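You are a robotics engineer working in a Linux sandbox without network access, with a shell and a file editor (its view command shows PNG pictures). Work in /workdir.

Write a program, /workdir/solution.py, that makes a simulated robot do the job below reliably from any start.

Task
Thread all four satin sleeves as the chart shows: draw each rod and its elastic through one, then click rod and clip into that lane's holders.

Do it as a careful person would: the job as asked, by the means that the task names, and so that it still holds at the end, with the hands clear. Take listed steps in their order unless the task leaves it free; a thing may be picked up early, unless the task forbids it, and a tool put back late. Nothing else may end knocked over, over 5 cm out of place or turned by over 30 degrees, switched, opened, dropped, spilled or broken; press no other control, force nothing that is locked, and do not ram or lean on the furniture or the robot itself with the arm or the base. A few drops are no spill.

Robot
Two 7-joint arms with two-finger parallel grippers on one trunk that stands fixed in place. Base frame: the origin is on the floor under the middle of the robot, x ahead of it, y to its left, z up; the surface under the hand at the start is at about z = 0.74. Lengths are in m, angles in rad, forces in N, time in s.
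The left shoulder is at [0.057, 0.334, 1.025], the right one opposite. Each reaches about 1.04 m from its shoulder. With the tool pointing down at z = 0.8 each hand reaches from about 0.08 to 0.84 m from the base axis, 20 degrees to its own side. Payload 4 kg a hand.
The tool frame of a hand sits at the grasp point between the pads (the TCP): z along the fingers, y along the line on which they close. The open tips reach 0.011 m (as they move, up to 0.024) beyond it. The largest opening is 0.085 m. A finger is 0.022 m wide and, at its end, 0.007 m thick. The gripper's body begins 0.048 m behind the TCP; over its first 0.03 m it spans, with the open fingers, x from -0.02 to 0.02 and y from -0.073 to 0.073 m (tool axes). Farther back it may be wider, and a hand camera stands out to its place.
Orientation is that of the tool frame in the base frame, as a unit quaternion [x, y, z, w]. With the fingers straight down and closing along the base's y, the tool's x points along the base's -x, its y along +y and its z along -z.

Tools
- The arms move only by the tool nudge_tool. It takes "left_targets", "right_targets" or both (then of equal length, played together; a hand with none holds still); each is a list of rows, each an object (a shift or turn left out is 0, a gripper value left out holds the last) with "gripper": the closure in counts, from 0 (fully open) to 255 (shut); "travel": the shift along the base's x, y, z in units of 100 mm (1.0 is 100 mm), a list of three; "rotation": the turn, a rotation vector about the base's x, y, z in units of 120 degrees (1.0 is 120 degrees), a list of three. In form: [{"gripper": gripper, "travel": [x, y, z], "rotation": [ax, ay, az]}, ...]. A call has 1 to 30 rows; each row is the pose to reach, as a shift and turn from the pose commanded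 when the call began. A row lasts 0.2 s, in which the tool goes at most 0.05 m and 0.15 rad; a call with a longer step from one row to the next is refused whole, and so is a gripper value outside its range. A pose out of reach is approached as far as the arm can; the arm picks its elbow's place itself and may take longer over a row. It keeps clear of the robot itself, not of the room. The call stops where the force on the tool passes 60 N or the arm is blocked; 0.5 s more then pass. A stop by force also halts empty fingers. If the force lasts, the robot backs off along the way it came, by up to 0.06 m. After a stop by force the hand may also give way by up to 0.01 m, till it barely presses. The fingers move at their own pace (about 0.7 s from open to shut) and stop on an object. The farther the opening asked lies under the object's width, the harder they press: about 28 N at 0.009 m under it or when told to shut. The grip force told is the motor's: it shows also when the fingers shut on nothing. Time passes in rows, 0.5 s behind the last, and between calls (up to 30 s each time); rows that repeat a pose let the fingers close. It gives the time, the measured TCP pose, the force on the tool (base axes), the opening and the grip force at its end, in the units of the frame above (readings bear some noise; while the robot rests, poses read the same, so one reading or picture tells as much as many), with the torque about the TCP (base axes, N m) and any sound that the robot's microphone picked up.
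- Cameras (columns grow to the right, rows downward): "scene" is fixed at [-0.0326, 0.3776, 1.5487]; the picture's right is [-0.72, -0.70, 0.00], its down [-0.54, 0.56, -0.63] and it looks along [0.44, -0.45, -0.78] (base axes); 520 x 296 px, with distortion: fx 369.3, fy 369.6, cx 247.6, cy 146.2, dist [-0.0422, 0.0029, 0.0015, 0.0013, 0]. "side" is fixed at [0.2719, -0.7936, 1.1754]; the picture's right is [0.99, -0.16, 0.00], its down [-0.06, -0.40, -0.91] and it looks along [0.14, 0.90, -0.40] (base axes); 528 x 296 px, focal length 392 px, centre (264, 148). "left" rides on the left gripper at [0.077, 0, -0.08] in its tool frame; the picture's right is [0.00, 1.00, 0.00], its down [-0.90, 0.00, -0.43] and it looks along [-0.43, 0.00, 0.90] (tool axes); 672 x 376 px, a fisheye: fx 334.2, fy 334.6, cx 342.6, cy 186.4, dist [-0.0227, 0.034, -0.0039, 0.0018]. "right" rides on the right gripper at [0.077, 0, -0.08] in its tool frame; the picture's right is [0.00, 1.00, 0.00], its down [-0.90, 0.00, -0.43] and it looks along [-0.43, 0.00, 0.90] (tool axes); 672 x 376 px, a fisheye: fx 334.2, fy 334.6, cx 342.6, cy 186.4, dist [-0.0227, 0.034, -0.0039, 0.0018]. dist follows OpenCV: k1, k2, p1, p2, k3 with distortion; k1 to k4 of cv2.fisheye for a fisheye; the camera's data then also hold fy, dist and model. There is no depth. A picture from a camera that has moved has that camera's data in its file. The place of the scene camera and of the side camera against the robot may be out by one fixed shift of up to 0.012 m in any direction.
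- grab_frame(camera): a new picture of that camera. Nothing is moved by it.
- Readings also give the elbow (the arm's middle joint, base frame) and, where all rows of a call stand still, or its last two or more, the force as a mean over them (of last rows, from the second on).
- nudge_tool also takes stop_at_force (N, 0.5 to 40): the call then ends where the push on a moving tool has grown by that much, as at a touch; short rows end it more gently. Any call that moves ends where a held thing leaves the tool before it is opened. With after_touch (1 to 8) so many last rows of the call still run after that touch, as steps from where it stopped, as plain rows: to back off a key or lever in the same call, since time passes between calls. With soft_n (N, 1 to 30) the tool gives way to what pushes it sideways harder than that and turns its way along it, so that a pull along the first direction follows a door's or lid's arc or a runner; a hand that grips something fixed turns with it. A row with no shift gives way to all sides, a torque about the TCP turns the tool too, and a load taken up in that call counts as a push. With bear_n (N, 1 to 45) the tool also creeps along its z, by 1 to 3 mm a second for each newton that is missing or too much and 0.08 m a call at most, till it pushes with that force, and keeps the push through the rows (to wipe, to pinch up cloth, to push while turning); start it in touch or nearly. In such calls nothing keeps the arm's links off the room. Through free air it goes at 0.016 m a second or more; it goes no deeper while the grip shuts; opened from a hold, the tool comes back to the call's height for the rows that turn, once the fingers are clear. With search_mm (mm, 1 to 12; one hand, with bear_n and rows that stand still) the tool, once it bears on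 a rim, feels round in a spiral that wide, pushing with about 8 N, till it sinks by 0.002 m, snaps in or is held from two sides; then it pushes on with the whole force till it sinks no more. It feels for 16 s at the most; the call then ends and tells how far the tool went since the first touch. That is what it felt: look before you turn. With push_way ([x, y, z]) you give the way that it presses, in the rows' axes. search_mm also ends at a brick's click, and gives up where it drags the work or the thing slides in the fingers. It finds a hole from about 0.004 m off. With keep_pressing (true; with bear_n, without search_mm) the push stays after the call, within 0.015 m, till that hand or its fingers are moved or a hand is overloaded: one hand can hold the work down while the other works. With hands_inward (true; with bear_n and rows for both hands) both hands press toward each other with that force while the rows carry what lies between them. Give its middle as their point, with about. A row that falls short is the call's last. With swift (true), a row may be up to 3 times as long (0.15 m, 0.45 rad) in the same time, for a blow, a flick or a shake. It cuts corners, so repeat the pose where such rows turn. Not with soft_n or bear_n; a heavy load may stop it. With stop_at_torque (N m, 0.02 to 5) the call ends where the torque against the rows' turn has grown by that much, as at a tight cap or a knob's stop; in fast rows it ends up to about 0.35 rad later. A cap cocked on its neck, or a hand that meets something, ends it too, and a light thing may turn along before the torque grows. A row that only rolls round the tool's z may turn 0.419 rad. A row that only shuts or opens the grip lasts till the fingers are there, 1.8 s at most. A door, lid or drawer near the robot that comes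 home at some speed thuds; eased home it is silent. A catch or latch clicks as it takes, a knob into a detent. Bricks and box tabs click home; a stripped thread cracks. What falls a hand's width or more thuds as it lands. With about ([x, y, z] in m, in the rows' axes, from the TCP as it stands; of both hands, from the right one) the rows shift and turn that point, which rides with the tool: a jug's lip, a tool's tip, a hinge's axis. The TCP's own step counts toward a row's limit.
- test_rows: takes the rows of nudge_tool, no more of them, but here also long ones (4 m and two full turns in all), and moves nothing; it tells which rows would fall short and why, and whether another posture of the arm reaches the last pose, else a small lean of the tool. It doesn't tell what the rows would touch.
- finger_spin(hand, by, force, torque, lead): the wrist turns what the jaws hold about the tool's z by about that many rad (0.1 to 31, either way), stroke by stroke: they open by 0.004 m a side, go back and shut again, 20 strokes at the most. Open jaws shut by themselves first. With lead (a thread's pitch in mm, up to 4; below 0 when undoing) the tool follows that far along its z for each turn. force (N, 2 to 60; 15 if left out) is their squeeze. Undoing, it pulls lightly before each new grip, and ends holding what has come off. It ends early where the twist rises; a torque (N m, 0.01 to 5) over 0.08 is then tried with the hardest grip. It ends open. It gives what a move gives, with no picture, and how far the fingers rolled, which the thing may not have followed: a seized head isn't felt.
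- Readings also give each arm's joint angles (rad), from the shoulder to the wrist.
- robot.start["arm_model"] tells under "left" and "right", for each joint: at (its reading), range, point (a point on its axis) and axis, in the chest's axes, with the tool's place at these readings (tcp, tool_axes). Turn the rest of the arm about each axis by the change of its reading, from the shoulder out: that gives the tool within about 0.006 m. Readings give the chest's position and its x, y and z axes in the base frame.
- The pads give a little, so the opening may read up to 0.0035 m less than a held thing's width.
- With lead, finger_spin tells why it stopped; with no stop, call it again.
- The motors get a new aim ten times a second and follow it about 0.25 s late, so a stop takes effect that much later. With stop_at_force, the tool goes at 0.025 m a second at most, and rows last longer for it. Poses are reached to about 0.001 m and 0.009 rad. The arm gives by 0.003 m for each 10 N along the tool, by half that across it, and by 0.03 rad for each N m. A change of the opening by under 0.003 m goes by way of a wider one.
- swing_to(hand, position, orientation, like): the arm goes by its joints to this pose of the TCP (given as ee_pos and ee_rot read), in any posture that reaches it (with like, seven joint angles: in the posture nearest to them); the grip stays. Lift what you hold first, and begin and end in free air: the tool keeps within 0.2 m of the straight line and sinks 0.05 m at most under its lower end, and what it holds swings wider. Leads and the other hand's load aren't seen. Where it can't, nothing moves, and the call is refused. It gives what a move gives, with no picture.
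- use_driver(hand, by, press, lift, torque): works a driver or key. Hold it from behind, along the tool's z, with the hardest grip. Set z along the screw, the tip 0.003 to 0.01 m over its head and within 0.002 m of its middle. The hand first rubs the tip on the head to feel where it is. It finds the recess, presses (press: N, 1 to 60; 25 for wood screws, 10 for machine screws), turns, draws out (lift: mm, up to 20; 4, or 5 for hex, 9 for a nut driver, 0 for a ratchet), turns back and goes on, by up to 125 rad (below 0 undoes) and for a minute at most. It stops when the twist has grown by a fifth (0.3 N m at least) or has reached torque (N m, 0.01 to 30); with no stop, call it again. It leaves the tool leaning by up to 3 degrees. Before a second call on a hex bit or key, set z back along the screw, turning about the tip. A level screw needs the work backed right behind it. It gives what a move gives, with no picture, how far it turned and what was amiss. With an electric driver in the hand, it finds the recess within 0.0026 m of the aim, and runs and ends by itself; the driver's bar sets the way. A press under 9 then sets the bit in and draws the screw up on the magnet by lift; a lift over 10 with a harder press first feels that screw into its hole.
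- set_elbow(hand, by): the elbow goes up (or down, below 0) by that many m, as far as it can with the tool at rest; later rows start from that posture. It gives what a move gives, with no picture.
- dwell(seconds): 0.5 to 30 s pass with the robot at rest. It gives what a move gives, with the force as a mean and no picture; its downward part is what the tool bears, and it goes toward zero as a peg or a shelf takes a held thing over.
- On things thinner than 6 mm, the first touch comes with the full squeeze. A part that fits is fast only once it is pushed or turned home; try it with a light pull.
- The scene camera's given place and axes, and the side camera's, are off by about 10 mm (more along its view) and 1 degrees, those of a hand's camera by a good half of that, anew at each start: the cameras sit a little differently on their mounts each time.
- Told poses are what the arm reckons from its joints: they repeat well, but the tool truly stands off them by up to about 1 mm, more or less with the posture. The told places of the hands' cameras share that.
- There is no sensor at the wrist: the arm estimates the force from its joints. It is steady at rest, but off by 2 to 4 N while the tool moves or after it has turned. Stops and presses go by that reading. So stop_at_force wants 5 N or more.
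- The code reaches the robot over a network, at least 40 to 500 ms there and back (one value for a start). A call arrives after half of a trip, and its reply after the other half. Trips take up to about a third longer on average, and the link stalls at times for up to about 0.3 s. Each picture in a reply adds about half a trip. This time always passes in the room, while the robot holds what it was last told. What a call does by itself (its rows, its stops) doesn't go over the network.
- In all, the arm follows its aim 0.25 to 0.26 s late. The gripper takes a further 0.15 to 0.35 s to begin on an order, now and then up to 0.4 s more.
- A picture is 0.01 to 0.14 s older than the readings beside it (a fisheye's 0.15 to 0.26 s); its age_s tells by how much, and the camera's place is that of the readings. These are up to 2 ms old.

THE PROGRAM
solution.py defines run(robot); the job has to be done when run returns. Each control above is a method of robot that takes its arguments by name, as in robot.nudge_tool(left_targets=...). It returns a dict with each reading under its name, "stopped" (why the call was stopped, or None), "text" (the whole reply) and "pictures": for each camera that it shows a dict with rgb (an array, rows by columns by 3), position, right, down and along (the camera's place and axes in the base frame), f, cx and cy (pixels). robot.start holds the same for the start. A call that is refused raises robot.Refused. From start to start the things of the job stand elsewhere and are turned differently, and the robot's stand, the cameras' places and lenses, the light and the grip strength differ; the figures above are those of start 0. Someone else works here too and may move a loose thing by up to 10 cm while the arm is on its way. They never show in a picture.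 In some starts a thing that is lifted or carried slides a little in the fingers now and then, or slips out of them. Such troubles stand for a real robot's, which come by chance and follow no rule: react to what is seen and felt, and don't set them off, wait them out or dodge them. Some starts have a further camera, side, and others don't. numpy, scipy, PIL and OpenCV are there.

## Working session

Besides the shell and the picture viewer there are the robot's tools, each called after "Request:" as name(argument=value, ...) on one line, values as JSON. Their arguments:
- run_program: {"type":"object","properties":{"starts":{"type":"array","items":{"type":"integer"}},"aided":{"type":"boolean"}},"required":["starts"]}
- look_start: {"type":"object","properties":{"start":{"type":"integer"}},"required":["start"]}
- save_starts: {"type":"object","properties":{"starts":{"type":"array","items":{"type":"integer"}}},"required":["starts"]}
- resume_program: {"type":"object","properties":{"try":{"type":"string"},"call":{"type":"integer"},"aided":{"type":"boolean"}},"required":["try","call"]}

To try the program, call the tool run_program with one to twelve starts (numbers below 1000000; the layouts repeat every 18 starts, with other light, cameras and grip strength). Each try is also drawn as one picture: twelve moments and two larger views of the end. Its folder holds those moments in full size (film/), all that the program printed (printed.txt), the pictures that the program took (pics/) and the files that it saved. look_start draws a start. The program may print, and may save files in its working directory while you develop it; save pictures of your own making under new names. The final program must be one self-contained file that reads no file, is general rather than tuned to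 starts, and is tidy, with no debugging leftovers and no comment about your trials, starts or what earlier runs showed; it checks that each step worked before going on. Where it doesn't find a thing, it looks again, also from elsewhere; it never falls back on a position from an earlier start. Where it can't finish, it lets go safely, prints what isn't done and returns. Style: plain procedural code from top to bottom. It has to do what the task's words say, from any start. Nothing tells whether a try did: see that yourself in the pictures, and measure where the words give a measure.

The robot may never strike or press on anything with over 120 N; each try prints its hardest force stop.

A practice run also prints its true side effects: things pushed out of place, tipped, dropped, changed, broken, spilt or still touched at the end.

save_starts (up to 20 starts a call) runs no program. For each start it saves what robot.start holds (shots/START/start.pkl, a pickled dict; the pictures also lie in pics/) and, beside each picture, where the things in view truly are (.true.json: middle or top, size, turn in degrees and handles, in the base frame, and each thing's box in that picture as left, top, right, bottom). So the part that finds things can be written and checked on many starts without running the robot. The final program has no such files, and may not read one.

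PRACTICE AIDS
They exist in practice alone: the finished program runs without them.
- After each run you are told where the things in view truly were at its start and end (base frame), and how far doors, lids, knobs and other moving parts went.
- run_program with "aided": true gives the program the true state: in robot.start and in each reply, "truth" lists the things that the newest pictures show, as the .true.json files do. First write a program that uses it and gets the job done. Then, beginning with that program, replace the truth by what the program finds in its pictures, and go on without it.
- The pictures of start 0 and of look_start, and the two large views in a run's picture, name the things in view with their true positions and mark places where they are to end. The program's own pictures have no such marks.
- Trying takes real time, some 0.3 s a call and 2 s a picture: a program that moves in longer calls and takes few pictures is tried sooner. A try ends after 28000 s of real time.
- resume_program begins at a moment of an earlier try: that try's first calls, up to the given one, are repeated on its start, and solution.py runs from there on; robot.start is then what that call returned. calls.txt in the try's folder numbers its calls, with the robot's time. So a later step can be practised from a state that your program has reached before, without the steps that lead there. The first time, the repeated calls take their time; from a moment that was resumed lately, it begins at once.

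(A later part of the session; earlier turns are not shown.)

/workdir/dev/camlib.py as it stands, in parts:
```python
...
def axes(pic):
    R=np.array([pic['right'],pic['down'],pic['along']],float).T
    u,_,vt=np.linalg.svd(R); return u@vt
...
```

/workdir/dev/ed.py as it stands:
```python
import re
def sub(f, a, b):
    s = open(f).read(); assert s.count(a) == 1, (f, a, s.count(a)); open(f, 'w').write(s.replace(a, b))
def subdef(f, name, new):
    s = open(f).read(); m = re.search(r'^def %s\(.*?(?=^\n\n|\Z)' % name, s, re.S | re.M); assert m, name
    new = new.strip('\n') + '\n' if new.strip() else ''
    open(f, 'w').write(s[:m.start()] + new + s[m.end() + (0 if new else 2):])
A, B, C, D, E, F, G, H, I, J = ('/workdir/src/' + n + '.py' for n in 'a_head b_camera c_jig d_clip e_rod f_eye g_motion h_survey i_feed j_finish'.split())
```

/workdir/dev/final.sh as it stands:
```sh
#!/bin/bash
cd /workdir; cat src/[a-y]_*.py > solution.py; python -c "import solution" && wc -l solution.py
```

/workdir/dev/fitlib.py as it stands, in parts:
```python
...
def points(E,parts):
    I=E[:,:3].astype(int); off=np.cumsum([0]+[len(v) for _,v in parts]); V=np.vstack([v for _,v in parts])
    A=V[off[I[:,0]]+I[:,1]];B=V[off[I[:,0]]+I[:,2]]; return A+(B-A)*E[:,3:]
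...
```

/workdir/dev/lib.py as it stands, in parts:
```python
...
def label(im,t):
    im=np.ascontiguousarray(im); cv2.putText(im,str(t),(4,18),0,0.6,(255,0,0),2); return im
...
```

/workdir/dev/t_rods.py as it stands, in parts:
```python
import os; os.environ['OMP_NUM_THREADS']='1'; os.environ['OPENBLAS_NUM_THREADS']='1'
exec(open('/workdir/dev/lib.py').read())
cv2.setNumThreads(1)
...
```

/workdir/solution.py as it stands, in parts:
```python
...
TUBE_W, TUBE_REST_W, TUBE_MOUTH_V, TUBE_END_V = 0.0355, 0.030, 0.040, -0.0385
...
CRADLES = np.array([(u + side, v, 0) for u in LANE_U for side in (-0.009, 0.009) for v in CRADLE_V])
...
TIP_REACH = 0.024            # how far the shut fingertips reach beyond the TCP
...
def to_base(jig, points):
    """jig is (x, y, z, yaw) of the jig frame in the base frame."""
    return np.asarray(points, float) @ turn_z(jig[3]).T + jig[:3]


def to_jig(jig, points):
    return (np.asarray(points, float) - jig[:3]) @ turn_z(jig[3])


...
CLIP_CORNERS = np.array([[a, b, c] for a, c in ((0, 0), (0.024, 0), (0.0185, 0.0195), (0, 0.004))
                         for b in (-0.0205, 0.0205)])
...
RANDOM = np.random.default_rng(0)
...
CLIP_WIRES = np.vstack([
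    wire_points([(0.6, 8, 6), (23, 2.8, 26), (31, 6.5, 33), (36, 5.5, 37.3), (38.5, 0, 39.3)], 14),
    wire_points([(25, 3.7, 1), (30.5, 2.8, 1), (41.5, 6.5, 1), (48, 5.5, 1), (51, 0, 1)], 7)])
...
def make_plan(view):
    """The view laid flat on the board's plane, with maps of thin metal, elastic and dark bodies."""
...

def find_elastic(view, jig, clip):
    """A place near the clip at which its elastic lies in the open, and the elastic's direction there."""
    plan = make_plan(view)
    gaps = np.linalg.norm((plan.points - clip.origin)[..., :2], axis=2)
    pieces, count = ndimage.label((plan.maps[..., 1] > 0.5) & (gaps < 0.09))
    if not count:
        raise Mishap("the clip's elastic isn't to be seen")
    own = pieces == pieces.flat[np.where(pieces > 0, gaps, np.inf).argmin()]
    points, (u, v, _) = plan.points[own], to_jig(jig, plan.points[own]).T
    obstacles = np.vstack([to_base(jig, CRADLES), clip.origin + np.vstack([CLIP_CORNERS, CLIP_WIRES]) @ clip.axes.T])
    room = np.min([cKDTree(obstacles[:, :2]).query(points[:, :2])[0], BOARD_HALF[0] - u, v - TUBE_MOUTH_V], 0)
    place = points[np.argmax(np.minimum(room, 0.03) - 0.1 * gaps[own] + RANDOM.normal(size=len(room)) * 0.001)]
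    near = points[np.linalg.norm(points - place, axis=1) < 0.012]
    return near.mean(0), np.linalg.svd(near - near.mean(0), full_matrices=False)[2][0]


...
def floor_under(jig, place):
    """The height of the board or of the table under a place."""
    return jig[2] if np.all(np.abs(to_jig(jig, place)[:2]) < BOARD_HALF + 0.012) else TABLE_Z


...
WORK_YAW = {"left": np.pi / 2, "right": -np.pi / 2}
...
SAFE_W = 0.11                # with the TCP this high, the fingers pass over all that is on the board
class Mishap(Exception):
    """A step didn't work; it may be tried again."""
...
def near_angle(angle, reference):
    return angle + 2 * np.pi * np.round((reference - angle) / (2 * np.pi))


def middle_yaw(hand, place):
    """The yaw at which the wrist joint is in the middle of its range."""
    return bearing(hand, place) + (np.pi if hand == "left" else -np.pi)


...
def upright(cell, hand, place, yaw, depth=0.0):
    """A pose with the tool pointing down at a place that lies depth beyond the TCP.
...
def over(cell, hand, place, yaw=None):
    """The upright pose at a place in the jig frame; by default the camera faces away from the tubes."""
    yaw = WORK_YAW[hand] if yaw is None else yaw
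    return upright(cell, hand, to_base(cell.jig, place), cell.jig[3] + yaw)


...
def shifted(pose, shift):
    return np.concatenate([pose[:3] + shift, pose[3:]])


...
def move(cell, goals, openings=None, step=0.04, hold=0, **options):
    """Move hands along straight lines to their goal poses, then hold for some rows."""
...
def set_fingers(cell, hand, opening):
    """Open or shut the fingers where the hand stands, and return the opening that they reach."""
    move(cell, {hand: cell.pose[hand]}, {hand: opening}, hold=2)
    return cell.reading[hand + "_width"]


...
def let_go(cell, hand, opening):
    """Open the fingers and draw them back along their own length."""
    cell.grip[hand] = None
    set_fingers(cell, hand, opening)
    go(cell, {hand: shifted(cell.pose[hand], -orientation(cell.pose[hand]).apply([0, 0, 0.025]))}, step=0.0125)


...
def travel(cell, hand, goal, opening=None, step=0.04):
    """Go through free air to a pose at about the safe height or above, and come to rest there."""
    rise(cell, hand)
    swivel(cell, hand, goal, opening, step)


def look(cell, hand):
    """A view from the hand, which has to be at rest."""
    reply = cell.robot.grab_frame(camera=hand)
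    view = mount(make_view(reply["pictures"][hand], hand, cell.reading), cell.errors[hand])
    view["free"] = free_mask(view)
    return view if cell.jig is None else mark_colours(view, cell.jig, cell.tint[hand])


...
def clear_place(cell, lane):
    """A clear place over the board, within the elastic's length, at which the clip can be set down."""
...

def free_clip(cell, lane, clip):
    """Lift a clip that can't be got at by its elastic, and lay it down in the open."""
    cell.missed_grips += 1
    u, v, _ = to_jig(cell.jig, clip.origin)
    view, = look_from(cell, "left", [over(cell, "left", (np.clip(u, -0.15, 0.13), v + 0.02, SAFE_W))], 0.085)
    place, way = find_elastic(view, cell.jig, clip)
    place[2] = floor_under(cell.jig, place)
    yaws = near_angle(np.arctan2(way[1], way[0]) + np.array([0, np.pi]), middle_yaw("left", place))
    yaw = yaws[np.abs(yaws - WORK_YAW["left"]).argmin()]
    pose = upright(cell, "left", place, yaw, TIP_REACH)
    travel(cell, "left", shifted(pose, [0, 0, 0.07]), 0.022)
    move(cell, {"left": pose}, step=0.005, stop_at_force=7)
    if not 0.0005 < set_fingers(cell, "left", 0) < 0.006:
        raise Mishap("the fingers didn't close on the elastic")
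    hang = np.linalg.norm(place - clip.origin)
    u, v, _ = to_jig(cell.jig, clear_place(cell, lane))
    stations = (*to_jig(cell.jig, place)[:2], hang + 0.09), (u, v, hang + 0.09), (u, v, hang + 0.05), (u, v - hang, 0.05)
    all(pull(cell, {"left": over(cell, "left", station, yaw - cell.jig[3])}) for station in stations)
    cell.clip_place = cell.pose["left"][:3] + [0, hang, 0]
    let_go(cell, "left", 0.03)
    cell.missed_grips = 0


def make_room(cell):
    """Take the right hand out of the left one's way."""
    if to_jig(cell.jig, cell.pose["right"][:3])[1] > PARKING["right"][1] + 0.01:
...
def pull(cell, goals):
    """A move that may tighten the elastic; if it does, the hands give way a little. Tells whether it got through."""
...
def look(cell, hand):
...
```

```bash
cd /workdir; grep 'fit_jig' runs/041_start3/log.txt | head -8 | cut -c1-120; echo; grep -v '^   \. view' runs/044_start3/log.txt | cut -c1-130 | head -60
```

```text
  = fit_jig [[424.9, -128.1, 752.1, 0.3], 0.9307]
  = fit_jig [[429.2, -129.0, 752.2, -2.1], 0.9405]
  = fit_jig [[429.0, -128.8, 752.2, -2.5], 0.8984]
  = fit_jig [[429.0, -128.6, 752.2, -2.3], 0.9566]
  = fit_jig [[428.9, -129.0, 752.2, -2.3], 0.9508]
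  = fit_jig [[428.9, -128.8, 752.2, -2.3], 0.9262]
  = fit_jig [[429.0, -128.9, 752.3, -2.0], 0.921]
  = fit_jig [[428.7, -128.9, 752.3, -2.2], 0.9239]

> take_clip 3
   . 200.2 r [97.2, -76.9, 107.6] [-90.0, 0.0, 0.0] F [-2.1, 2.4, -18.7] w 0.0048 e -0.24  
   . 202.4 r [-0.6, -290.4, 150.6] [-90.0, 0.0, 0.0] F [-0.3, 0.9, 0.3] w 0.0851 e -0.32  
   . 204.3 l [134.1, 222.2, 109.6] [85.0, -0.0, -14.0] F [2.1, 0.9, -0.7] w 0.0848 e 0.35  
   . 205.7 l [111.7, 210.9, 110.2] [89.0, -0.0, -1.0] F [2.7, 0.7, -0.9] w 0.0848 e 0.35  
   . 206.9 l [110.0, 209.0, 109.9] [90.0, 0.0, 0.0] F [2.5, 0.3, -0.2] w 0.0848 e 0.35  
   . 208.9 l [149.8, 209.1, 110.6] [90.0, 0.0, -6.0] F [1.4, 0.3, -1.6] w 0.0848 e 0.34  
  = fit_clip clip [149.0, 143.0, 2.6] yaw -54 tilt 135 sc 0.80 0.57 err [-0.5, 1.8, 0.8] true -54.0 135
   . 212.1 l [143.4, 213.8, 109.9] [82.0, 0.0, -2.0] F [2.5, 0.4, -0.6] w 0.0848 e 0.35  
   . 215.0 l [124.7, 202.1, 109.9] [32.0, 0.0, 0.0] F [1.3, -2.5, -0.1] w 0.0848 e 0.38  
  = fit_clip clip [149.0, 143.2, 2.8] yaw -54 tilt 135 sc 0.80 0.55 err [-0.3, 2.0, 1.0] true -54.0 135
> free_clip 3
   . 220.1 l [130.0, 162.8, 110.0] [90.0, 0.0, 0.0] F [1.8, 0.2, -0.4] w 0.0848 e 0.32  
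   . 222.9 l [113.2, 109.9, 93.8] [54.0, 0.0, 0.0] F [1.2, -0.4, -1.3] w 0.0216 e 0.31  
   . 226.7 l [113.2, 110.3, 24.0] [54.0, 0.0, 0.0] F [0.9, -0.7, 1.5] w 0.0216 e 0.3  
   . 228.8 l [113.0, 110.6, 24.2] [54.0, 0.0, 0.0] F [1.3, -0.4, 1.9] w 0.002 e 0.3  
  = clear_place [0.5243, 0.0062, 0.8222]
   . 235.2 l [112.8, 110.9, 138.2] [54.0, 0.0, 0.0] F [-0.3, 0.4, -2.1] w 0.002 e 0.31  
   . 237.6 l [94.7, 134.3, 138.3] [54.0, 0.0, 0.0] F [-0.2, 1.0, 2.2] w 0.002 e 0.33  
   . 240.2 l [94.7, 134.2, 98.2] [54.0, 0.0, 0.0] F [-1.1, 0.5, 1.1] w 0.002 e 0.32  
   . 244.0 l [94.4, 86.8, 50.4] [54.0, 0.0, 0.0] F [-0.9, -0.3, -1.2] w 0.002 e 0.28  
   . 246.0 l [94.5, 86.9, 50.5] [54.0, 0.0, 0.0] F [-1.2, -0.5, -1.6] w 0.03 e 0.29  
   . 247.4 l [94.7, 86.4, 75.5] [54.0, 0.0, 0.0] F [-0.5, -0.9, -2.1] w 0.03 e 0.29  
   . 248.6 l [94.7, 86.2, 110.8] [54.0, 0.0, 0.0] F [0.5, 0.0, -2.2] w 0.03 e 0.3  
   . 250.7 l [54.2, 144.5, 110.3] [90.0, 0.0, 0.0] F [1.2, -0.3, -1.3] w 0.0851 e 0.32  
   . 252.8 l [134.4, 144.5, 110.5] [90.0, 0.0, 0.0] F [0.2, 1.0, -0.9] w 0.0851 e 0.31  
  = fit_clip clip [100.0, 141.5, 47.0] yaw -98 tilt 108 sc 0.65 0.22 err [0.3, 1.4, -1.1] true -96.0 108
> turn_clip 3
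   . 255.9 l [99.4, 137.1, 117.6] [84.0, 0.0, 0.0] F [0.3, 0.6, -2.3] w 0.0585 e 0.31  
   . 257.1 l [99.0, 137.1, 87.2] [84.0, 0.0, 0.0] F [1.3, -0.4, -1.3] w 0.0585 e 0.31  
  = refit_clip clip [99.8, 141.4, 47.0] yaw -98 tilt 109 sc 0.83 0.27 err [0.3, 1.3, -1.2] true -96.0 108
   . 260.3 l [99.3, 136.7, 46.7] [84.0, 0.0, 0.0] F [-0.8, 1.2, 0.5] w 0.0585 e 0.3  
   . 262.3 l [99.4, 136.8, 47.3] [84.0, 0.0, 0.0] F [-1.7, 1.5, 0.1] w 0.0412 e 0.3  
  = clear_place [0.5243, 0.0062, 0.8222]
  = clear_place [0.5243, 0.0062, 0.8222]
   . 263.3 l [99.1, 137.0, 59.8] [84.0, 0.0, 0.0] F [-1.4, 2.7, -1.5] w 0.0412 e 0.3  
   . 265.3 l [97.9, 134.2, 63.8] [115.0, 11.0, -5.0] F [0.0, 2.0, 0.4] w 0.0409 e 0.23  
   . 267.4 l [95.5, 131.3, 67.8] [147.0, 23.0, -11.0] F [-0.8, 2.5, 0.3] w 0.0409 e 0.16  
   . 269.4 l [93.4, 128.3, 70.8] [179.0, 34.0, -16.0] F [-1.5, 3.8, 0.7] w 0.0409 e 0.11  
   . 271.6 l [91.1, 126.4, 74.0] [211.0, 46.0, -21.0] F [-1.9, 2.0, 1.1] w 0.0412 e 0.07  
   . 273.8 l [89.3, 123.1, 77.4] [242.0, 57.0, -26.0] F [-2.5, 3.9, -1.6] w 0.0412 e 0.05  
   . 275.0 l [89.5, 123.1, 77.6] [245.0, 58.0, -27.0] F [-2.6, 3.0, -1.7] w 0.0412 e 0.05  
   . 277.4 l [89.3, 122.6, 39.8] [245.0, 58.0, -27.0] F [-0.2, 0.7, 0.6] w 0.0412 e 0.05  
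   . 279.4 l [89.1, 122.5, 39.6] [245.0, 58.0, -27.0] F [-0.9, 0.8, 0.1] w 0.0636 e 0.05  
   . 280.6 l [79.9, 103.2, 51.0] [245.0, 58.0, -27.0] F [-0.6, 1.4, -0.5] w 0.0636 e 0.05  
   . 282.0 l [80.0, 102.1, 110.5] [245.0, 58.0, -27.0] F [-0.7, -0.1, -1.8] w 0.0636 e 0.05  
   . 284.2 l [73.8, 107.7, 110.5] [215.0, 47.0, -22.0] F [-0.1, 0.5, 1.1] w 0.0851 e 0.07  
   . 286.2 l [67.9, 113.6, 110.3] [184.0, 35.0, -16.0] F [0.8, -0.5, 2.0] w 0.0851 e 0.11  
   . 288.2 l [61.5, 119.0, 110.3] [154.0, 24.0, -11.0] F [1.8, -0.8, 2.1] w 0.0851 e 0.16  
   . 290.2 l [55.9, 125.3, 110.5] [123.0, 12.0, -6.0] F [2.5, -0.6, 2.1] w 0.0851 e 0.23  
   . 292.3 l [49.5, 130.6, 110.3] [93.0, 1.0, -0.0] F [2.8, -0.7, 1.4] w 0.0851 e 0.29  
   . 293.5 l [48.8, 131.2, 110.3] [90.0, 0.0, 0.0] F [2.2, -1.6, 2.3] w 0.0851 e 0.3  
   . 295.6 l [128.9, 131.1, 109.6] [90.0, 0.0, 0.0] F [1.5, -1.2, 1.4] w 0.0851 e 0.29  
  = fit_clip clip [113.5, 89.6, 46.8] yaw -137 tilt 109 sc 0.63 -0.01 err [0.0, 1.0, -1.4] true -133.0 108
> turn_clip 3
   . 299.6 l [111.2, 86.3, 116.4] [47.0, 0.0, 0.0] F [1.8, -1.7, 1.3] w 0.0585 e 0.29  
   . 300.8 l [111.0, 86.3, 86.8] [47.0, 0.0, 0.0] F [1.8, -3.0, 0.3] w 0.0585 e 0.29  
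  = refit_clip clip [114.2, 90.3, 46.7] yaw -136 tilt 108 sc 0.76 0.07 err [0.3, 1.7, -1.4] true -133.0 108
   . 304.1 l [111.0, 86.1, 46.8] [47.0, 0.0, 0.0] F [0.3, -0.1, 1.9] w 0.0585 e 0.28  
   . 306.1 l [111.2, 86.1, 47.4] [47.0, 0.0, 0.0] F [-0.1, 0.6, 1.3] w 0.0409 e 0.28  
```

```bash
cd /workdir; python - <<'E'
import sys; sys.path.insert(0,'/workdir/dev')
from ed import *
subdef(E,'find_elastic','''def find_elastic(view, jig, clip):
    """A place near the clip at which its elastic lies in the open, and the elastic's direction there."""
    plan = make_plan(view)
    gaps = np.linalg.norm((plan.points - clip.origin)[..., :2], axis=2)
    pieces, count = ndimage.label((plan.maps[..., 1] > 0.5) & (gaps < 0.09))
    if not count:
        raise Mishap("the clip's elastic isn't to be seen")
    own = pieces == pieces.flat[np.where(pieces > 0, gaps, np.inf).argmin()]
    points, (u, v, _) = plan.points[own], to_jig(jig, plan.points[own]).T
    obstacles = np.vstack([to_base(jig, CRADLES), clip.origin + np.vstack([CLIP_CORNERS, CLIP_WIRES]) @ clip.axes.T])
    room = np.min([cKDTree(obstacles[:, :2]).query(points[:, :2])[0], 0.15 - u, v - TUBE_MOUTH_V], 0)
    place = points[np.argmax(np.minimum(room, 0.03) - 0.1 * gaps[own] + RANDOM.normal(size=len(room)) * 0.002)]
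    near = points[np.linalg.norm(points - place, axis=1) < 0.012]
    return near.mean(0), np.linalg.svd(near - near.mean(0), full_matrices=False)[2][0]
''')
subdef(J,'free_clip','''def free_clip(cell, lane, clip):
    """Lift a clip that can't be got at by its elastic, and lay it down in the open."""
    cell.missed_grips += 1
    u, v, _ = to_jig(cell.jig, clip.origin)
    travel(cell, "left", over(cell, "left", (np.clip(u, -0.15, 0.13), v + 0.02, SAFE_W)), 0.085)
    place, way = find_elastic(look(cell, "left"), cell.jig, clip)
    place[2] = floor_under(cell.jig, place)
    yaws = near_angle(np.arctan2(way[1], way[0]) + np.array([0, np.pi]), middle_yaw("left", place))
    yaw = yaws[np.abs(yaws - WORK_YAW["left"]).argmin()]
    pose = upright(cell, "left", place, yaw, TIP_REACH)
    travel(cell, "left", shifted(pose, [0, 0, 0.07]), 0.022)
    for opening in (0.009, 0):
        move(cell, {"left": pose}, step=0.005, stop_at_force=6)
        width = set_fingers(cell, "left", opening)
    if not 0.0005 < width < 0.006:
        raise Mishap("the fingers didn't close on the elastic")
    hang = np.linalg.norm(place - clip.origin)
    lifted = (*to_jig(cell.jig, place)[:2], hang + 0.09)
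    u, v, _ = to_jig(cell.jig, clear_place(cell, lane))
    for station in (lifted, (u, v, hang + 0.09), (u, v, hang + 0.05), (u, v - hang, 0.05)):
        if not pull(cell, {"left": over(cell, "left", station, yaw - cell.jig[3])}):
            break
    cell.clip_place, cell.missed_grips = cell.pose["left"][:3] + [0, hang, 0], 0
    let_go(cell, "left", 0.03)
''')
E
awk 'length>120 {print FILENAME": "FNR}' src/*.py; dev/final.sh; python -m pyflakes solution.py 2>&1 | head; rm -rf src_047; cp -r src src_047
```

```text
2009 solution.py
python3.13: No module named pyflakes
```

Request:
run_program(starts=[300,301,302,303,304,305,306,307,308,309,310,311])

```text
start 300: the program ran to its end; ended at 1018 s after 558 calls; force stops 0; side effects: none; picture: runs/047_start300/film.png
truly, at the start (base frame, m): elastic cord middle [0.51, 0.095, 0.758]; stop clip middle [0.532, 0.221, 0.762], turned -50.0 degrees; jig rod middle [0.464, 0.091, 0.755], turned 92.0 degrees; elastic cord middle [0.519, 0.124, 0.754]; stop clip middle [0.489, 0.209, 0.759], turned 4.0 degrees; jig rod middle [0.475, -0.041, 0.766], turned -90.0 degrees; elastic cord middle [0.493, 0.113, 0.756]; stop clip middle [0.391, 0.167, 0.771], turned -34.0 degrees; jig rod middle [0.551, -0.042, 0.766], turned -90.0 degrees; elastic cord middle [0.66, 0.077, 0.753]; stop clip middle [0.725, 0.086, 0.761], turned 102.0 degrees; jig rod middle [0.627, -0.042, 0.766], turned -90.0 degrees; threading jig middle [0.525, -0.177, 0.773], turned -90.0 degrees; threading chart middle [0.747, -0.18, 0.886], turned -90.0 degrees
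truly, at the end (base frame, m): elastic cord middle [0.479, -0.176, 0.775]; stop clip middle [0.513, -0.086, 0.778], turned -91.0 degrees; jig rod middle [0.473, -0.351, 0.771], turned -90.0 degrees; elastic cord middle [0.404, -0.177, 0.771]; stop clip middle [0.436, -0.086, 0.778], turned -90.0 degrees; jig rod middle [0.397, -0.351, 0.771], turned -90.0 degrees; elastic cord middle [0.56, -0.179, 0.771]; stop clip middle [0.589, -0.086, 0.778], turned -91.0 degrees; jig rod middle [0.549, -0.352, 0.771], turned -90.0 degrees; elastic cord middle [0.639, -0.179, 0.772]; stop clip middle [0.664, -0.087, 0.778], turned -90.0 degrees; jig rod middle [0.625, -0.352, 0.771], turned -90.0 degrees; threading jig middle [0.525, -0.177, 0.773], turned -90.0 degrees; threading chart middle [0.747, -0.18, 0.886], turned -90.0 degrees

start 301: the program ran to its end; ended at 1183 s after 629 calls; force stops 0; side effects: none; picture: runs/047_start301/film.png
truly, at the start (base frame, m): elastic cord middle [0.274, 0.224, 0.752]; stop clip middle [0.267, 0.304, 0.761], turned 25.0 degrees; jig rod middle [0.25, 0.046, 0.766], turned -90.0 degrees; elastic cord middle [0.339, 0.163, 0.755]; stop clip middle [0.332, 0.232, 0.771], turned -90.0 degrees; jig rod middle [0.326, 0.046, 0.766], turned -90.0 degrees; elastic cord middle [0.493, 0.179, 0.753]; stop clip middle [0.561, 0.21, 0.768], turned -6.0 degrees; jig rod middle [0.402, 0.046, 0.766], turned -90.0 degrees; elastic cord middle [0.461, 0.228, 0.753]; stop clip middle [0.394, 0.322, 0.759], turned -10.0 degrees; jig rod middle [0.478, 0.046, 0.766], turned -90.0 degrees; threading jig middle [0.378, -0.089, 0.773], turned -90.0 degrees; threading chart middle [0.597, -0.08, 0.886], turned -90.0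 degrees
truly, at the end (base frame, m): elastic cord middle [0.26, -0.091, 0.773]; stop clip middle [0.289, 0.002, 0.778], turned -90.0 degrees; jig rod middle [0.251, -0.264, 0.771], turned -90.0 degrees; elastic cord middle [0.339, -0.091, 0.772]; stop clip middle [0.365, 0.002, 0.778], turned -91.0 degrees; jig rod middle [0.327, -0.264, 0.771], turned -90.0 degrees; elastic cord middle [0.411, -0.09, 0.771]; stop clip middle [0.44, 0.002, 0.778], turned -90.0 degrees; jig rod middle [0.403, -0.264, 0.771], turned -90.0 degrees; elastic cord middle [0.489, -0.087, 0.772]; stop clip middle [0.516, 0.002, 0.778], turned -90.0 degrees; jig rod middle [0.479, -0.264, 0.771], turned -90.0 degrees; threading jig middle [0.378, -0.089, 0.773], turned -90.0 degrees; threading chart middle [0.597, -0.08, 0.886], turned -90.0 degrees
blue lane: the clip has slipped from the fingers

start 302: the program did not end by itself; ended at 53 s after 38 calls; force stops 0; side effects: none; picture: runs/047_start302/film.png
truly, at the start (base frame, m): elastic cord middle [0.449, 0.319, 0.742]; stop clip middle [0.499, 0.269, 0.759], turned 162.0 degrees; jig rod middle [0.435, 0.471, 0.742], turned 101.0 degrees; elastic cord middle [0.586, 0.257, 0.754]; stop clip middle [0.594, 0.252, 0.765], turned -92.0 degrees; jig rod middle [0.554, 0.413, 0.742], turned 101.0 degrees; elastic cord middle [0.43, 0.135, 0.755]; stop clip middle [0.368, 0.215, 0.771], turned -102.0 degrees; jig rod middle [0.454, 0.005, 0.766], turned -90.0 degrees; elastic cord middle [0.543, 0.122, 0.755]; stop clip middle [0.536, 0.191, 0.771], turned -90.0 degrees; jig rod middle [0.53, 0.005, 0.766], turned -90.0 degrees; threading jig middle [0.43, -0.13, 0.773], turned -90.0 degrees;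 threading chart middle [0.652, -0.181, 0.886], turned -90.0 degrees
truly, at the end (base frame, m): elastic cord middle [0.449, 0.319, 0.742]; stop clip middle [0.499, 0.269, 0.759], turned 162.0 degrees; jig rod middle [0.435, 0.471, 0.742], turned 101.0 degrees; elastic cord middle [0.586, 0.257, 0.754]; stop clip middle [0.594, 0.252, 0.765], turned -92.0 degrees; jig rod middle [0.554, 0.413, 0.742], turned 101.0 degrees; elastic cord middle [0.43, 0.135, 0.755]; stop clip middle [0.368, 0.215, 0.771], turned -102.0 degrees; elastic cord middle [0.543, 0.122, 0.755]; stop clip middle [0.536, 0.191, 0.771], turned -90.0 degrees; threading jig middle [0.43, -0.13, 0.773], turned -90.0 degrees; threading chart middle [0.652, -0.181, 0.886], turned -90.0 degrees

start 303: the program ran to its end; ended at 889 s after 481 calls; force stops 0; side effects: none; picture: runs/047_start303/film.png
truly, at the start (base frame, m): elastic cord middle [0.312, 0.088, 0.755]; stop clip middle [0.305, 0.157, 0.771], turned -90.0 degrees; jig rod middle [0.299, -0.028, 0.766], turned -90.0 degrees; elastic cord middle [0.465, 0.073, 0.762]; stop clip middle [0.488, 0.123, 0.773], turned 113.0 degrees; jig rod middle [0.408, 0.071, 0.755], turned 112.0 degrees; elastic cord middle [0.426, 0.147, 0.753]; stop clip middle [0.411, 0.219, 0.759], turned 165.0 degrees; jig rod middle [0.451, -0.028, 0.766], turned -90.0 degrees; elastic cord middle [0.489, 0.128, 0.756]; stop clip middle [0.491, 0.24, 0.759], turned -98.0 degrees; jig rod middle [0.527, -0.028, 0.766], turned -90.0 degrees; threading jig middle [0.426, -0.163, 0.773], turned -90.0 degrees; threading chart middle [0.647, -0.18, 0.886], turned -90.0 degrees
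truly, at the end (base frame, m): elastic cord middle [0.31, -0.166, 0.772]; stop clip middle [0.337, -0.073, 0.778], turned -90.0 degrees; jig rod middle [0.298, -0.338, 0.771], turned -90.0 degrees; elastic cord middle [0.459, -0.163, 0.772]; stop clip middle [0.489, -0.073, 0.778], turned -90.0 degrees; jig rod middle [0.45, -0.338, 0.771], turned -90.0 degrees; elastic cord middle [0.385, -0.161, 0.772]; stop clip middle [0.413, -0.073, 0.778], turned -91.0 degrees; jig rod middle [0.374, -0.338, 0.771], turned -90.0 degrees; elastic cord middle [0.537, -0.166, 0.771]; stop clip middle [0.565, -0.073, 0.778], turned -91.0 degrees; jig rod middle [0.526, -0.338, 0.771], turned -90.0 degrees; threading jig middle [0.426, -0.163, 0.773], turned -90.0 degrees; threading chart middle [0.647, -0.18, 0.886], turned -90.0 degrees

start 304: the program ran to its end; ended at 1173 s after 749 calls; force stops 0; side effects: none; picture: runs/047_start304/film.png
truly, at the start (base frame, m): elastic cord middle [0.288, 0.104, 0.755]; stop clip middle [0.271, 0.217, 0.764], turned -130.0 degrees; jig rod middle [0.293, -0.036, 0.766], turned -90.0 degrees; elastic cord middle [0.434, 0.131, 0.754]; stop clip middle [0.531, 0.21, 0.759], turned 163.0 degrees; jig rod middle [0.369, -0.036, 0.766], turned -90.0 degrees; elastic cord middle [0.534, 0.117, 0.754]; stop clip middle [0.609, 0.161, 0.762], turned 68.0 degrees; jig rod middle [0.445, -0.035, 0.766], turned -90.0 degrees; elastic cord middle [0.435, 0.125, 0.757]; stop clip middle [0.366, 0.224, 0.759], turned -124.0 degrees; jig rod middle [0.521, -0.035, 0.766], turned -90.0 degrees; threading chart middle [0.647, -0.18, 0.886], turned -90.0 degrees; threading jig middle [0.421, -0.17, 0.773], turned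 -90.0 degrees
truly, at the end (base frame, m): elastic cord middle [0.306, -0.171, 0.772]; stop clip middle [0.331, -0.08, 0.778], turned -90.0 degrees; jig rod middle [0.295, -0.346, 0.771], turned -90.0 degrees; elastic cord middle [0.381, -0.169, 0.772]; stop clip middle [0.407, -0.08, 0.778], turned -90.0 degrees; jig rod middle [0.371, -0.346, 0.771], turned -90.0 degrees; elastic cord middle [0.457, -0.172, 0.771]; stop clip middle [0.483, -0.08, 0.778], turned -91.0 degrees; jig rod middle [0.447, -0.345, 0.771], turned -90.0 degrees; elastic cord middle [0.532, -0.172, 0.77]; stop clip middle [0.559, -0.079, 0.778], turned -90.0 degrees; jig rod middle [0.523, -0.345, 0.771], turned -90.0 degrees; threading jig middle [0.421, -0.17, 0.773], turned -90.0 degrees; threading chart middle [0.647, -0.18, 0.886], turned -90.0 degrees

start 305: the program ran to its end; ended at 794 s after 409 calls; force stops 0; side effects: none; picture: runs/047_start305/film.png
truly, at the start (base frame, m): elastic cord middle [0.267, 0.265, 0.752]; stop clip middle [0.268, 0.34, 0.761], turned 58.0 degrees; jig rod middle [0.246, 0.075, 0.766], turned -90.0 degrees; elastic cord middle [0.341, 0.194, 0.755]; stop clip middle [0.349, 0.288, 0.771], turned -86.0 degrees; jig rod middle [0.322, 0.076, 0.766], turned -90.0 degrees; elastic cord middle [0.474, 0.172, 0.754]; stop clip middle [0.576, 0.208, 0.759], turned -113.0 degrees; jig rod middle [0.398, 0.076, 0.766], turned -90.0 degrees; elastic cord middle [0.441, 0.227, 0.755]; stop clip middle [0.467, 0.333, 0.763], turned -141.0 degrees; jig rod middle [0.474, 0.076, 0.766], turned -90.0 degrees; threading chart middle [0.597, -0.08, 0.886], turned -90.0 degrees; threading jig middle [0.374, -0.059, 0.773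], turned -90.0 degrees
truly, at the end (base frame, m): elastic cord middle [0.255, -0.058, 0.772]; stop clip middle [0.284, 0.031, 0.778], turned -90.0 degrees; jig rod middle [0.247, -0.235, 0.771], turned -90.0 degrees; elastic cord middle [0.334, -0.062, 0.772]; stop clip middle [0.36, 0.031, 0.778], turned -91.0 degrees; jig rod middle [0.323, -0.234, 0.771], turned -90.0 degrees; elastic cord middle [0.407, -0.065, 0.772]; stop clip middle [0.436, 0.032, 0.778], turned -91.0 degrees; jig rod middle [0.399, -0.234, 0.771], turned -89.0 degrees; elastic cord middle [0.484, -0.062, 0.771]; stop clip middle [0.512, 0.032, 0.778], turned -90.0 degrees; jig rod middle [0.475, -0.234, 0.771], turned -90.0 degrees; threading jig middle [0.374, -0.059, 0.773], turned -90.0 degrees; threading chart middle [0.597, -0.08, 0.886], turned -90.0 degrees

start 306: the program ran to its end; ended at 1178 s after 530 calls; force stops 0; side effects: none; picture: runs/047_start306/film.png
truly, at the start (base frame, m): elastic cord middle [0.305, 0.106, 0.755]; stop clip middle [0.298, 0.175, 0.771], turned -90.0 degrees; jig rod middle [0.292, -0.011, 0.766], turned -90.0 degrees; elastic cord middle [0.361, 0.16, 0.753]; stop clip middle [0.412, 0.257, 0.759], turned -169.0 degrees; jig rod middle [0.368, -0.011, 0.766], turned -90.0 degrees; elastic cord middle [0.361, 0.141, 0.757]; stop clip middle [0.295, 0.238, 0.765], turned -129.0 degrees; jig rod middle [0.444, -0.009, 0.767], turned -90.0 degrees; elastic cord middle [0.581, 0.102, 0.754]; stop clip middle [0.605, 0.121, 0.766], turned -1.0 degrees; jig rod middle [0.52, -0.011, 0.766], turned -90.0 degrees; threading chart middle [0.647, -0.13, 0.886], turned -90.0 degrees; threading jig middle [0.419,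 -0.146, 0.773], turned -90.0 degrees
truly, at the end (base frame, m): elastic cord middle [0.304, -0.148, 0.772]; stop clip middle [0.33, -0.055, 0.778], turned -91.0 degrees; jig rod middle [0.292, -0.321, 0.771], turned -90.0 degrees; elastic cord middle [0.378, -0.144, 0.772]; stop clip middle [0.406, -0.055, 0.778], turned -90.0 degrees; jig rod middle [0.368, -0.321, 0.771], turned -90.0 degrees; elastic cord middle [0.453, -0.148, 0.771]; stop clip middle [0.482, -0.055, 0.778], turned -90.0 degrees; jig rod middle [0.444, -0.321, 0.771], turned -90.0 degrees; elastic cord middle [0.524, -0.147, 0.774]; stop clip middle [0.558, -0.055, 0.778], turned -90.0 degrees; jig rod middle [0.52, -0.321, 0.771], turned -90.0 degrees; threading jig middle [0.419, -0.146, 0.773], turned -90.0 degrees; threading chart middle [0.647, -0.13, 0.886], turned -90.0 degrees

start 307: the program ran to its end; ended at 792 s after 420 calls; force stops 0; side effects: none; picture: runs/047_start307/film.png
truly, at the start (base frame, m): elastic cord middle [0.406, 0.179, 0.755]; stop clip middle [0.399, 0.248, 0.771], turned -90.0 degrees; jig rod middle [0.392, 0.063, 0.766], turned -90.0 degrees; elastic cord middle [0.474, 0.198, 0.755]; stop clip middle [0.467, 0.311, 0.765], turned -117.0 degrees; jig rod middle [0.468, 0.062, 0.766], turned -90.0 degrees; elastic cord middle [0.611, 0.172, 0.755]; stop clip middle [0.724, 0.178, 0.759], turned 166.0 degrees; jig rod middle [0.544, 0.062, 0.766], turned -90.0 degrees; elastic cord middle [0.596, 0.205, 0.755]; stop clip middle [0.613, 0.318, 0.763], turned -130.0 degrees; jig rod middle [0.62, 0.061, 0.766], turned -90.0 degrees; threading jig middle [0.518, -0.073, 0.773], turned -90.0 degrees; threading chart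 middle [0.747, -0.08, 0.886], turned -90.0 degrees
truly, at the end (base frame, m): elastic cord middle [0.405, -0.074, 0.772]; stop clip middle [0.43, 0.018, 0.778], turned -91.0 degrees; jig rod middle [0.39, -0.247, 0.771], turned -90.0 degrees; elastic cord middle [0.479, -0.075, 0.772]; stop clip middle [0.506, 0.017, 0.778], turned -91.0 degrees; jig rod middle [0.466, -0.248, 0.771], turned -90.0 degrees; elastic cord middle [0.554, -0.076, 0.772]; stop clip middle [0.582, 0.017, 0.778], turned -91.0 degrees; jig rod middle [0.542, -0.248, 0.771], turned -90.0 degrees; elastic cord middle [0.629, -0.077, 0.771]; stop clip middle [0.658, 0.017, 0.778], turned -91.0 degrees; jig rod middle [0.618, -0.249, 0.771], turned -90.0 degrees; threading jig middle [0.518, -0.073, 0.773], turned -90.0 degrees; threading chart middle [0.747, -0.08, 0.886], turned -90.0 degrees
white lane: stopped in row 6 (left hand): the held thing left the tool; the commanded pose is now the measured one

start 308: the program ran to its end; ended at 852 s after 467 calls; force stops 0; side effects: none; picture: runs/047_start308/film.png
truly, at the start (base frame, m): elastic cord middle [0.26, 0.028, 0.755]; stop clip middle [0.3, 0.092, 0.771], turned 179.0 degrees; jig rod middle [0.244, -0.104, 0.766], turned -89.0 degrees; elastic cord middle [0.321, 0.073, 0.753]; stop clip middle [0.268, 0.169, 0.759], turned 4.0 degrees; jig rod middle [0.32, -0.103, 0.766], turned -89.0 degrees; elastic cord middle [0.453, 0.072, 0.753]; stop clip middle [0.541, 0.145, 0.759], turned 144.0 degrees; jig rod middle [0.396, -0.102, 0.766], turned -89.0 degrees; elastic cord middle [0.464, 0.049, 0.755]; stop clip middle [0.441, 0.164, 0.759], turned -119.0 degrees; jig rod middle [0.472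, -0.101, 0.766], turned -89.0 degrees; threading chart middle [0.597, -0.23, 0.886], turned -90.0 degrees; threading jig middle [0.374, -0.238, 0.773], turned -89.0 degrees
truly, at the end (base frame, m): elastic cord middle [0.259, -0.237, 0.773]; stop clip middle [0.283, -0.148, 0.778], turned -90.0 degrees; jig rod middle [0.249, -0.414, 0.771], turned -89.0 degrees; elastic cord middle [0.327, -0.245, 0.771]; stop clip middle [0.359, -0.147, 0.778], turned -89.0 degrees; jig rod middle [0.325, -0.413, 0.771], turned -89.0 degrees; elastic cord middle [0.41, -0.238, 0.771]; stop clip middle [0.435, -0.146, 0.778], turned -90.0 degrees; jig rod middle [0.401, -0.412, 0.771], turned -89.0 degrees; elastic cord middle [0.485, -0.238, 0.772]; stop clip middle [0.511, -0.145, 0.778], turned -90.0 degrees; jig rod middle [0.477, -0.411, 0.771], turned -89.0 degrees; threading jig middle [0.374, -0.238, 0.773], turned -89.0 degrees; threading chart middle [0.597, -0.23, 0.886], turned -90.0 degrees

start 309: the program ran to its end; ended at 891 s after 437 calls; force stops 0; side effects: none; picture: runs/047_start309/film.png
truly, at the start (base frame, m): elastic cord middle [0.321, 0.145, 0.755]; stop clip middle [0.342, 0.259, 0.765], turned -83.0 degrees; jig rod middle [0.302, 0.005, 0.766], turned -90.0 degrees; elastic cord middle [0.391, 0.122, 0.755]; stop clip middle [0.384, 0.191, 0.771], turned -90.0 degrees; jig rod middle [0.378, 0.005, 0.766], turned -90.0 degrees; elastic cord middle [0.42, 0.178, 0.758]; stop clip middle [0.411, 0.253, 0.765], turned -179.0 degrees; jig rod middle [0.454, 0.005, 0.766], turned -90.0 degrees; elastic cord middle [0.523, 0.136, 0.755]; stop clip middle [0.498, 0.215, 0.772], turned -135.0 degrees; jig rod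 middle [0.53, 0.005, 0.766], turned -90.0 degrees; threading chart middle [0.647, -0.13, 0.886], turned -90.0 degrees; threading jig middle [0.43, -0.13, 0.773], turned -90.0 degrees
truly, at the end (base frame, m): elastic cord middle [0.311, -0.133, 0.772]; stop clip middle [0.34, -0.039, 0.778], turned -90.0 degrees; jig rod middle [0.302, -0.305, 0.771], turned -90.0 degrees; elastic cord middle [0.391, -0.132, 0.772]; stop clip middle [0.416, -0.039, 0.778], turned -90.0 degrees; jig rod middle [0.378, -0.305, 0.771], turned -90.0 degrees; elastic cord middle [0.467, -0.128, 0.773]; stop clip middle [0.492, -0.039, 0.778], turned -90.0 degrees; jig rod middle [0.454, -0.305, 0.771], turned -90.0 degrees; elastic cord middle [0.538, -0.134, 0.772]; stop clip middle [0.568, -0.039, 0.778], turned -90.0 degrees; jig rod middle [0.53, -0.305, 0.771], turned -90.0 degrees; threading jig middle [0.429, -0.13, 0.773], turned -90.0 degrees; threading chart middle [0.647, -0.13, 0.886], turned -90.0 degrees

start 310: the program ran to its end; ended at 1165 s after 564 calls; force stops 0; side effects: none; picture: runs/047_start310/film.png
truly, at the start (base frame, m): elastic cord middle [0.279, 0.116, 0.754]; stop clip middle [0.309, 0.146, 0.771], turned 100.0 degrees; jig rod middle [0.293, -0.056, 0.766], turned -90.0 degrees; elastic cord middle [0.404, 0.102, 0.755]; stop clip middle [0.441, 0.2, 0.759], turned -95.0 degrees; jig rod middle [0.369, -0.057, 0.766], turned -90.0 degrees; elastic cord middle [0.411, 0.131, 0.757]; stop clip middle [0.38, 0.196, 0.765], turned 94.0 degrees; jig rod middle [0.445, -0.057, 0.766], turned -90.0 degrees; elastic cord middle [0.553, 0.081, 0.755]; stop clip middle [0.563, 0.171, 0.771], turned -41.0 degrees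; jig rod middle [0.521, -0.058, 0.766], turned -90.0 degrees; threading chart middle [0.651, -0.177, 0.886], turned -90.0 degrees; threading jig middle [0.419, -0.192, 0.773], turned -90.0 degrees
truly, at the end (base frame, m): elastic cord middle [0.302, -0.194, 0.772]; stop clip middle [0.33, -0.101, 0.778], turned -91.0 degrees; jig rod middle [0.29, -0.366, 0.771], turned -91.0 degrees; elastic cord middle [0.377, -0.194, 0.771]; stop clip middle [0.406, -0.101, 0.778], turned -91.0 degrees; jig rod middle [0.366, -0.367, 0.771], turned -91.0 degrees; elastic cord middle [0.456, -0.187, 0.773]; stop clip middle [0.482, -0.102, 0.778], turned -90.0 degrees; jig rod middle [0.442, -0.367, 0.771], turned -91.0 degrees; elastic cord middle [0.528, -0.197, 0.772]; stop clip middle [0.558, -0.103, 0.778], turned -91.0 degrees; jig rod middle [0.518, -0.368, 0.771], turned -91.0 degrees; threading jig middle [0.419, -0.192, 0.773], turned -90.0 degrees; threading chart middle [0.651, -0.177, 0.886], turned -90.0 degrees

start 311: the program ran to its end; ended at 1286 s after 630 calls; force stops 0; side effects: none; picture: runs/047_start311/film.png
truly, at the start (base frame, m): elastic cord middle [0.391, 0.083, 0.753]; stop clip middle [0.37, 0.176, 0.765], turned -151.0 degrees; jig rod middle [0.32, -0.037, 0.756], turned -142.0 degrees; elastic cord middle [0.378, 0.03, 0.755]; stop clip middle [0.376, 0.128, 0.771], turned -101.0 degrees; jig rod middle [0.367, -0.091, 0.767], turned -90.0 degrees; elastic cord middle [0.39, 0.075, 0.756]; stop clip middle [0.29, 0.144, 0.769], turned 29.0 degrees; jig rod middle [0.444, -0.091, 0.766], turned -90.0 degrees; elastic cord middle [0.553, 0.08, 0.753]; stop clip middle [0.605, 0.123, 0.766], turned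 92.0 degrees; jig rod middle [0.52, -0.091, 0.766], turned -90.0 degrees; threading chart middle [0.647, -0.23, 0.886], turned -90.0 degrees; threading jig middle [0.419, -0.226, 0.773], turned -90.0 degrees
truly, at the end (base frame, m): elastic cord middle [0.303, -0.224, 0.773]; stop clip middle [0.33, -0.135, 0.778], turned -90.0 degrees; jig rod middle [0.291, -0.4, 0.771], turned -90.0 degrees; elastic cord middle [0.379, -0.227, 0.773]; stop clip middle [0.406, -0.135, 0.778], turned -91.0 degrees; jig rod middle [0.367, -0.401, 0.771], turned -90.0 degrees; elastic cord middle [0.453, -0.229, 0.771]; stop clip middle [0.482, -0.135, 0.778], turned -90.0 degrees; jig rod middle [0.443, -0.401, 0.771], turned -90.0 degrees; elastic cord middle [0.531, -0.223, 0.772]; stop clip middle [0.558, -0.136, 0.778], turned -90.0 degrees; jig rod middle [0.519, -0.401, 0.771], turned -90.0 degrees; threading jig middle [0.419, -0.226, 0.773], turned -90.0 degrees; threading chart middle [0.647, -0.23, 0.886], turned -90.0 degrees
```

```bash
cd /workdir; ls runs/047_start302 runs/047_start302/pics | head -40; cat runs/047_start302/printed.txt | tail -30; tail -8 runs/047_start302/calls.txt
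```

```text
runs/047_start302:
calls.txt
film
film.png
pics
printed.txt
solution.py

runs/047_start302/pics:
000_left.json
000_left.png
000_right.json
000_right.png
000_scene.json
000_scene.png
000_side.json
000_side.png
007_left.json
007_left.png
008_right.json
008_right.png
012_left.json
012_left.png
013_right.json
013_right.png
017_left.json
017_left.png
018_right.json
018_right.png
020_left.json
020_left.png
021_right.json
021_right.png
024_left.json
024_left.png
025_right.json
025_right.png
028_left.json
028_left.png
031_left.json
31 44.4 s nudge_tool
32 44.5 s grab_frame
33 46.3 s nudge_tool
34 46.4 s grab_frame
35 48.6 s nudge_tool
36 48.7 s grab_frame
37 52.4 s nudge_tool
38 52.5 s grab_frame
```

```bash
cd /workdir; ls -la runs/047_start302 runs/047_start302/pics | tail -22; cat runs/047_start302/printed.txt; sed -n 24,40p runs/047_start302/calls.txt; free -m; ls -la --time-style=full-iso runs/047_start30[1-3]/calls.txt; dmesg 2>/dev/null | tail -5
```

```text
-rw-r--r-- 1 agent agent    271 Jan  1  1970 021_right.json
-rw-r--r-- 1 agent agent 392565 Jan  1  1970 021_right.png
-rw-r--r-- 1 agent agent    273 Jan  1  1970 024_left.json
-rw-r--r-- 1 agent agent 290173 Jan  1  1970 024_left.png
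-rw-r--r-- 1 agent agent    275 Jan  1  1970 025_right.json
-rw-r--r-- 1 agent agent 383180 Jan  1  1970 025_right.png
-rw-r--r-- 1 agent agent    273 Jan  1  1970 028_left.json
-rw-r--r-- 1 agent agent 309131 Jan  1  1970 028_left.png
-rw-r--r-- 1 agent agent    275 Jan  1  1970 031_left.json
-rw-r--r-- 1 agent agent 288216 Jan  1  1970 031_left.png
-rw-r--r-- 1 agent agent    272 Jan  1  1970 033_left.json
-rw-r--r-- 1 agent agent 285727 Jan  1  1970 033_left.png
-rw-r--r-- 1 agent agent    274 Jan  1  1970 036_left.json
-rw-r--r-- 1 agent agent 277231 Jan  1  1970 036_left.png
-rw-r--r-- 1 agent agent    271 Jan  1  1970 038_left.json
-rw-r--r-- 1 agent agent 282560 Jan  1  1970 038_left.png
-rw-r--r-- 1 agent agent    274 Jan  1  1970 041_left.json
-rw-r--r-- 1 agent agent 285259 Jan  1  1970 041_left.png
-rw-r--r-- 1 agent agent    275 Jan  1  1970 043_left.json
-rw-r--r-- 1 agent agent 317110 Jan  1  1970 043_left.png
-rw-r--r-- 1 agent agent    273 Jan  1  1970 046_left.json
-rw-r--r-- 1 agent agent 266584 Jan  1  1970 046_left.png
24 33.0 s grab_frame
25 34.7 s nudge_tool
26 34.8 s grab_frame
27 38.1 s nudge_tool
28 38.2 s grab_frame
29 39.9 s nudge_tool
30 39.9 s grab_frame
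31 44.4 s nudge_tool
32 44.5 s grab_frame
33 46.3 s nudge_tool
34 46.4 s grab_frame
35 48.6 s nudge_tool
36 48.7 s grab_frame
37 52.4 s nudge_tool
38 52.5 s grab_frame
               total        used        free      shared  buff/cache   available
Mem:            3984         326        3736          13          93        3658
Swap:              0           0           0
-rw-r--r-- 1 agent agent 14417 1970-01-01 00:00:00.000000000 +0000 runs/047_start301/calls.txt
-rw-r--r-- 1 agent agent   780 1970-01-01 00:00:00.000000000 +0000 runs/047_start302/calls.txt
-rw-r--r-- 1 agent agent 10894 1970-01-01 00:00:00.000000000 +0000 runs/047_start303/calls.txt
```

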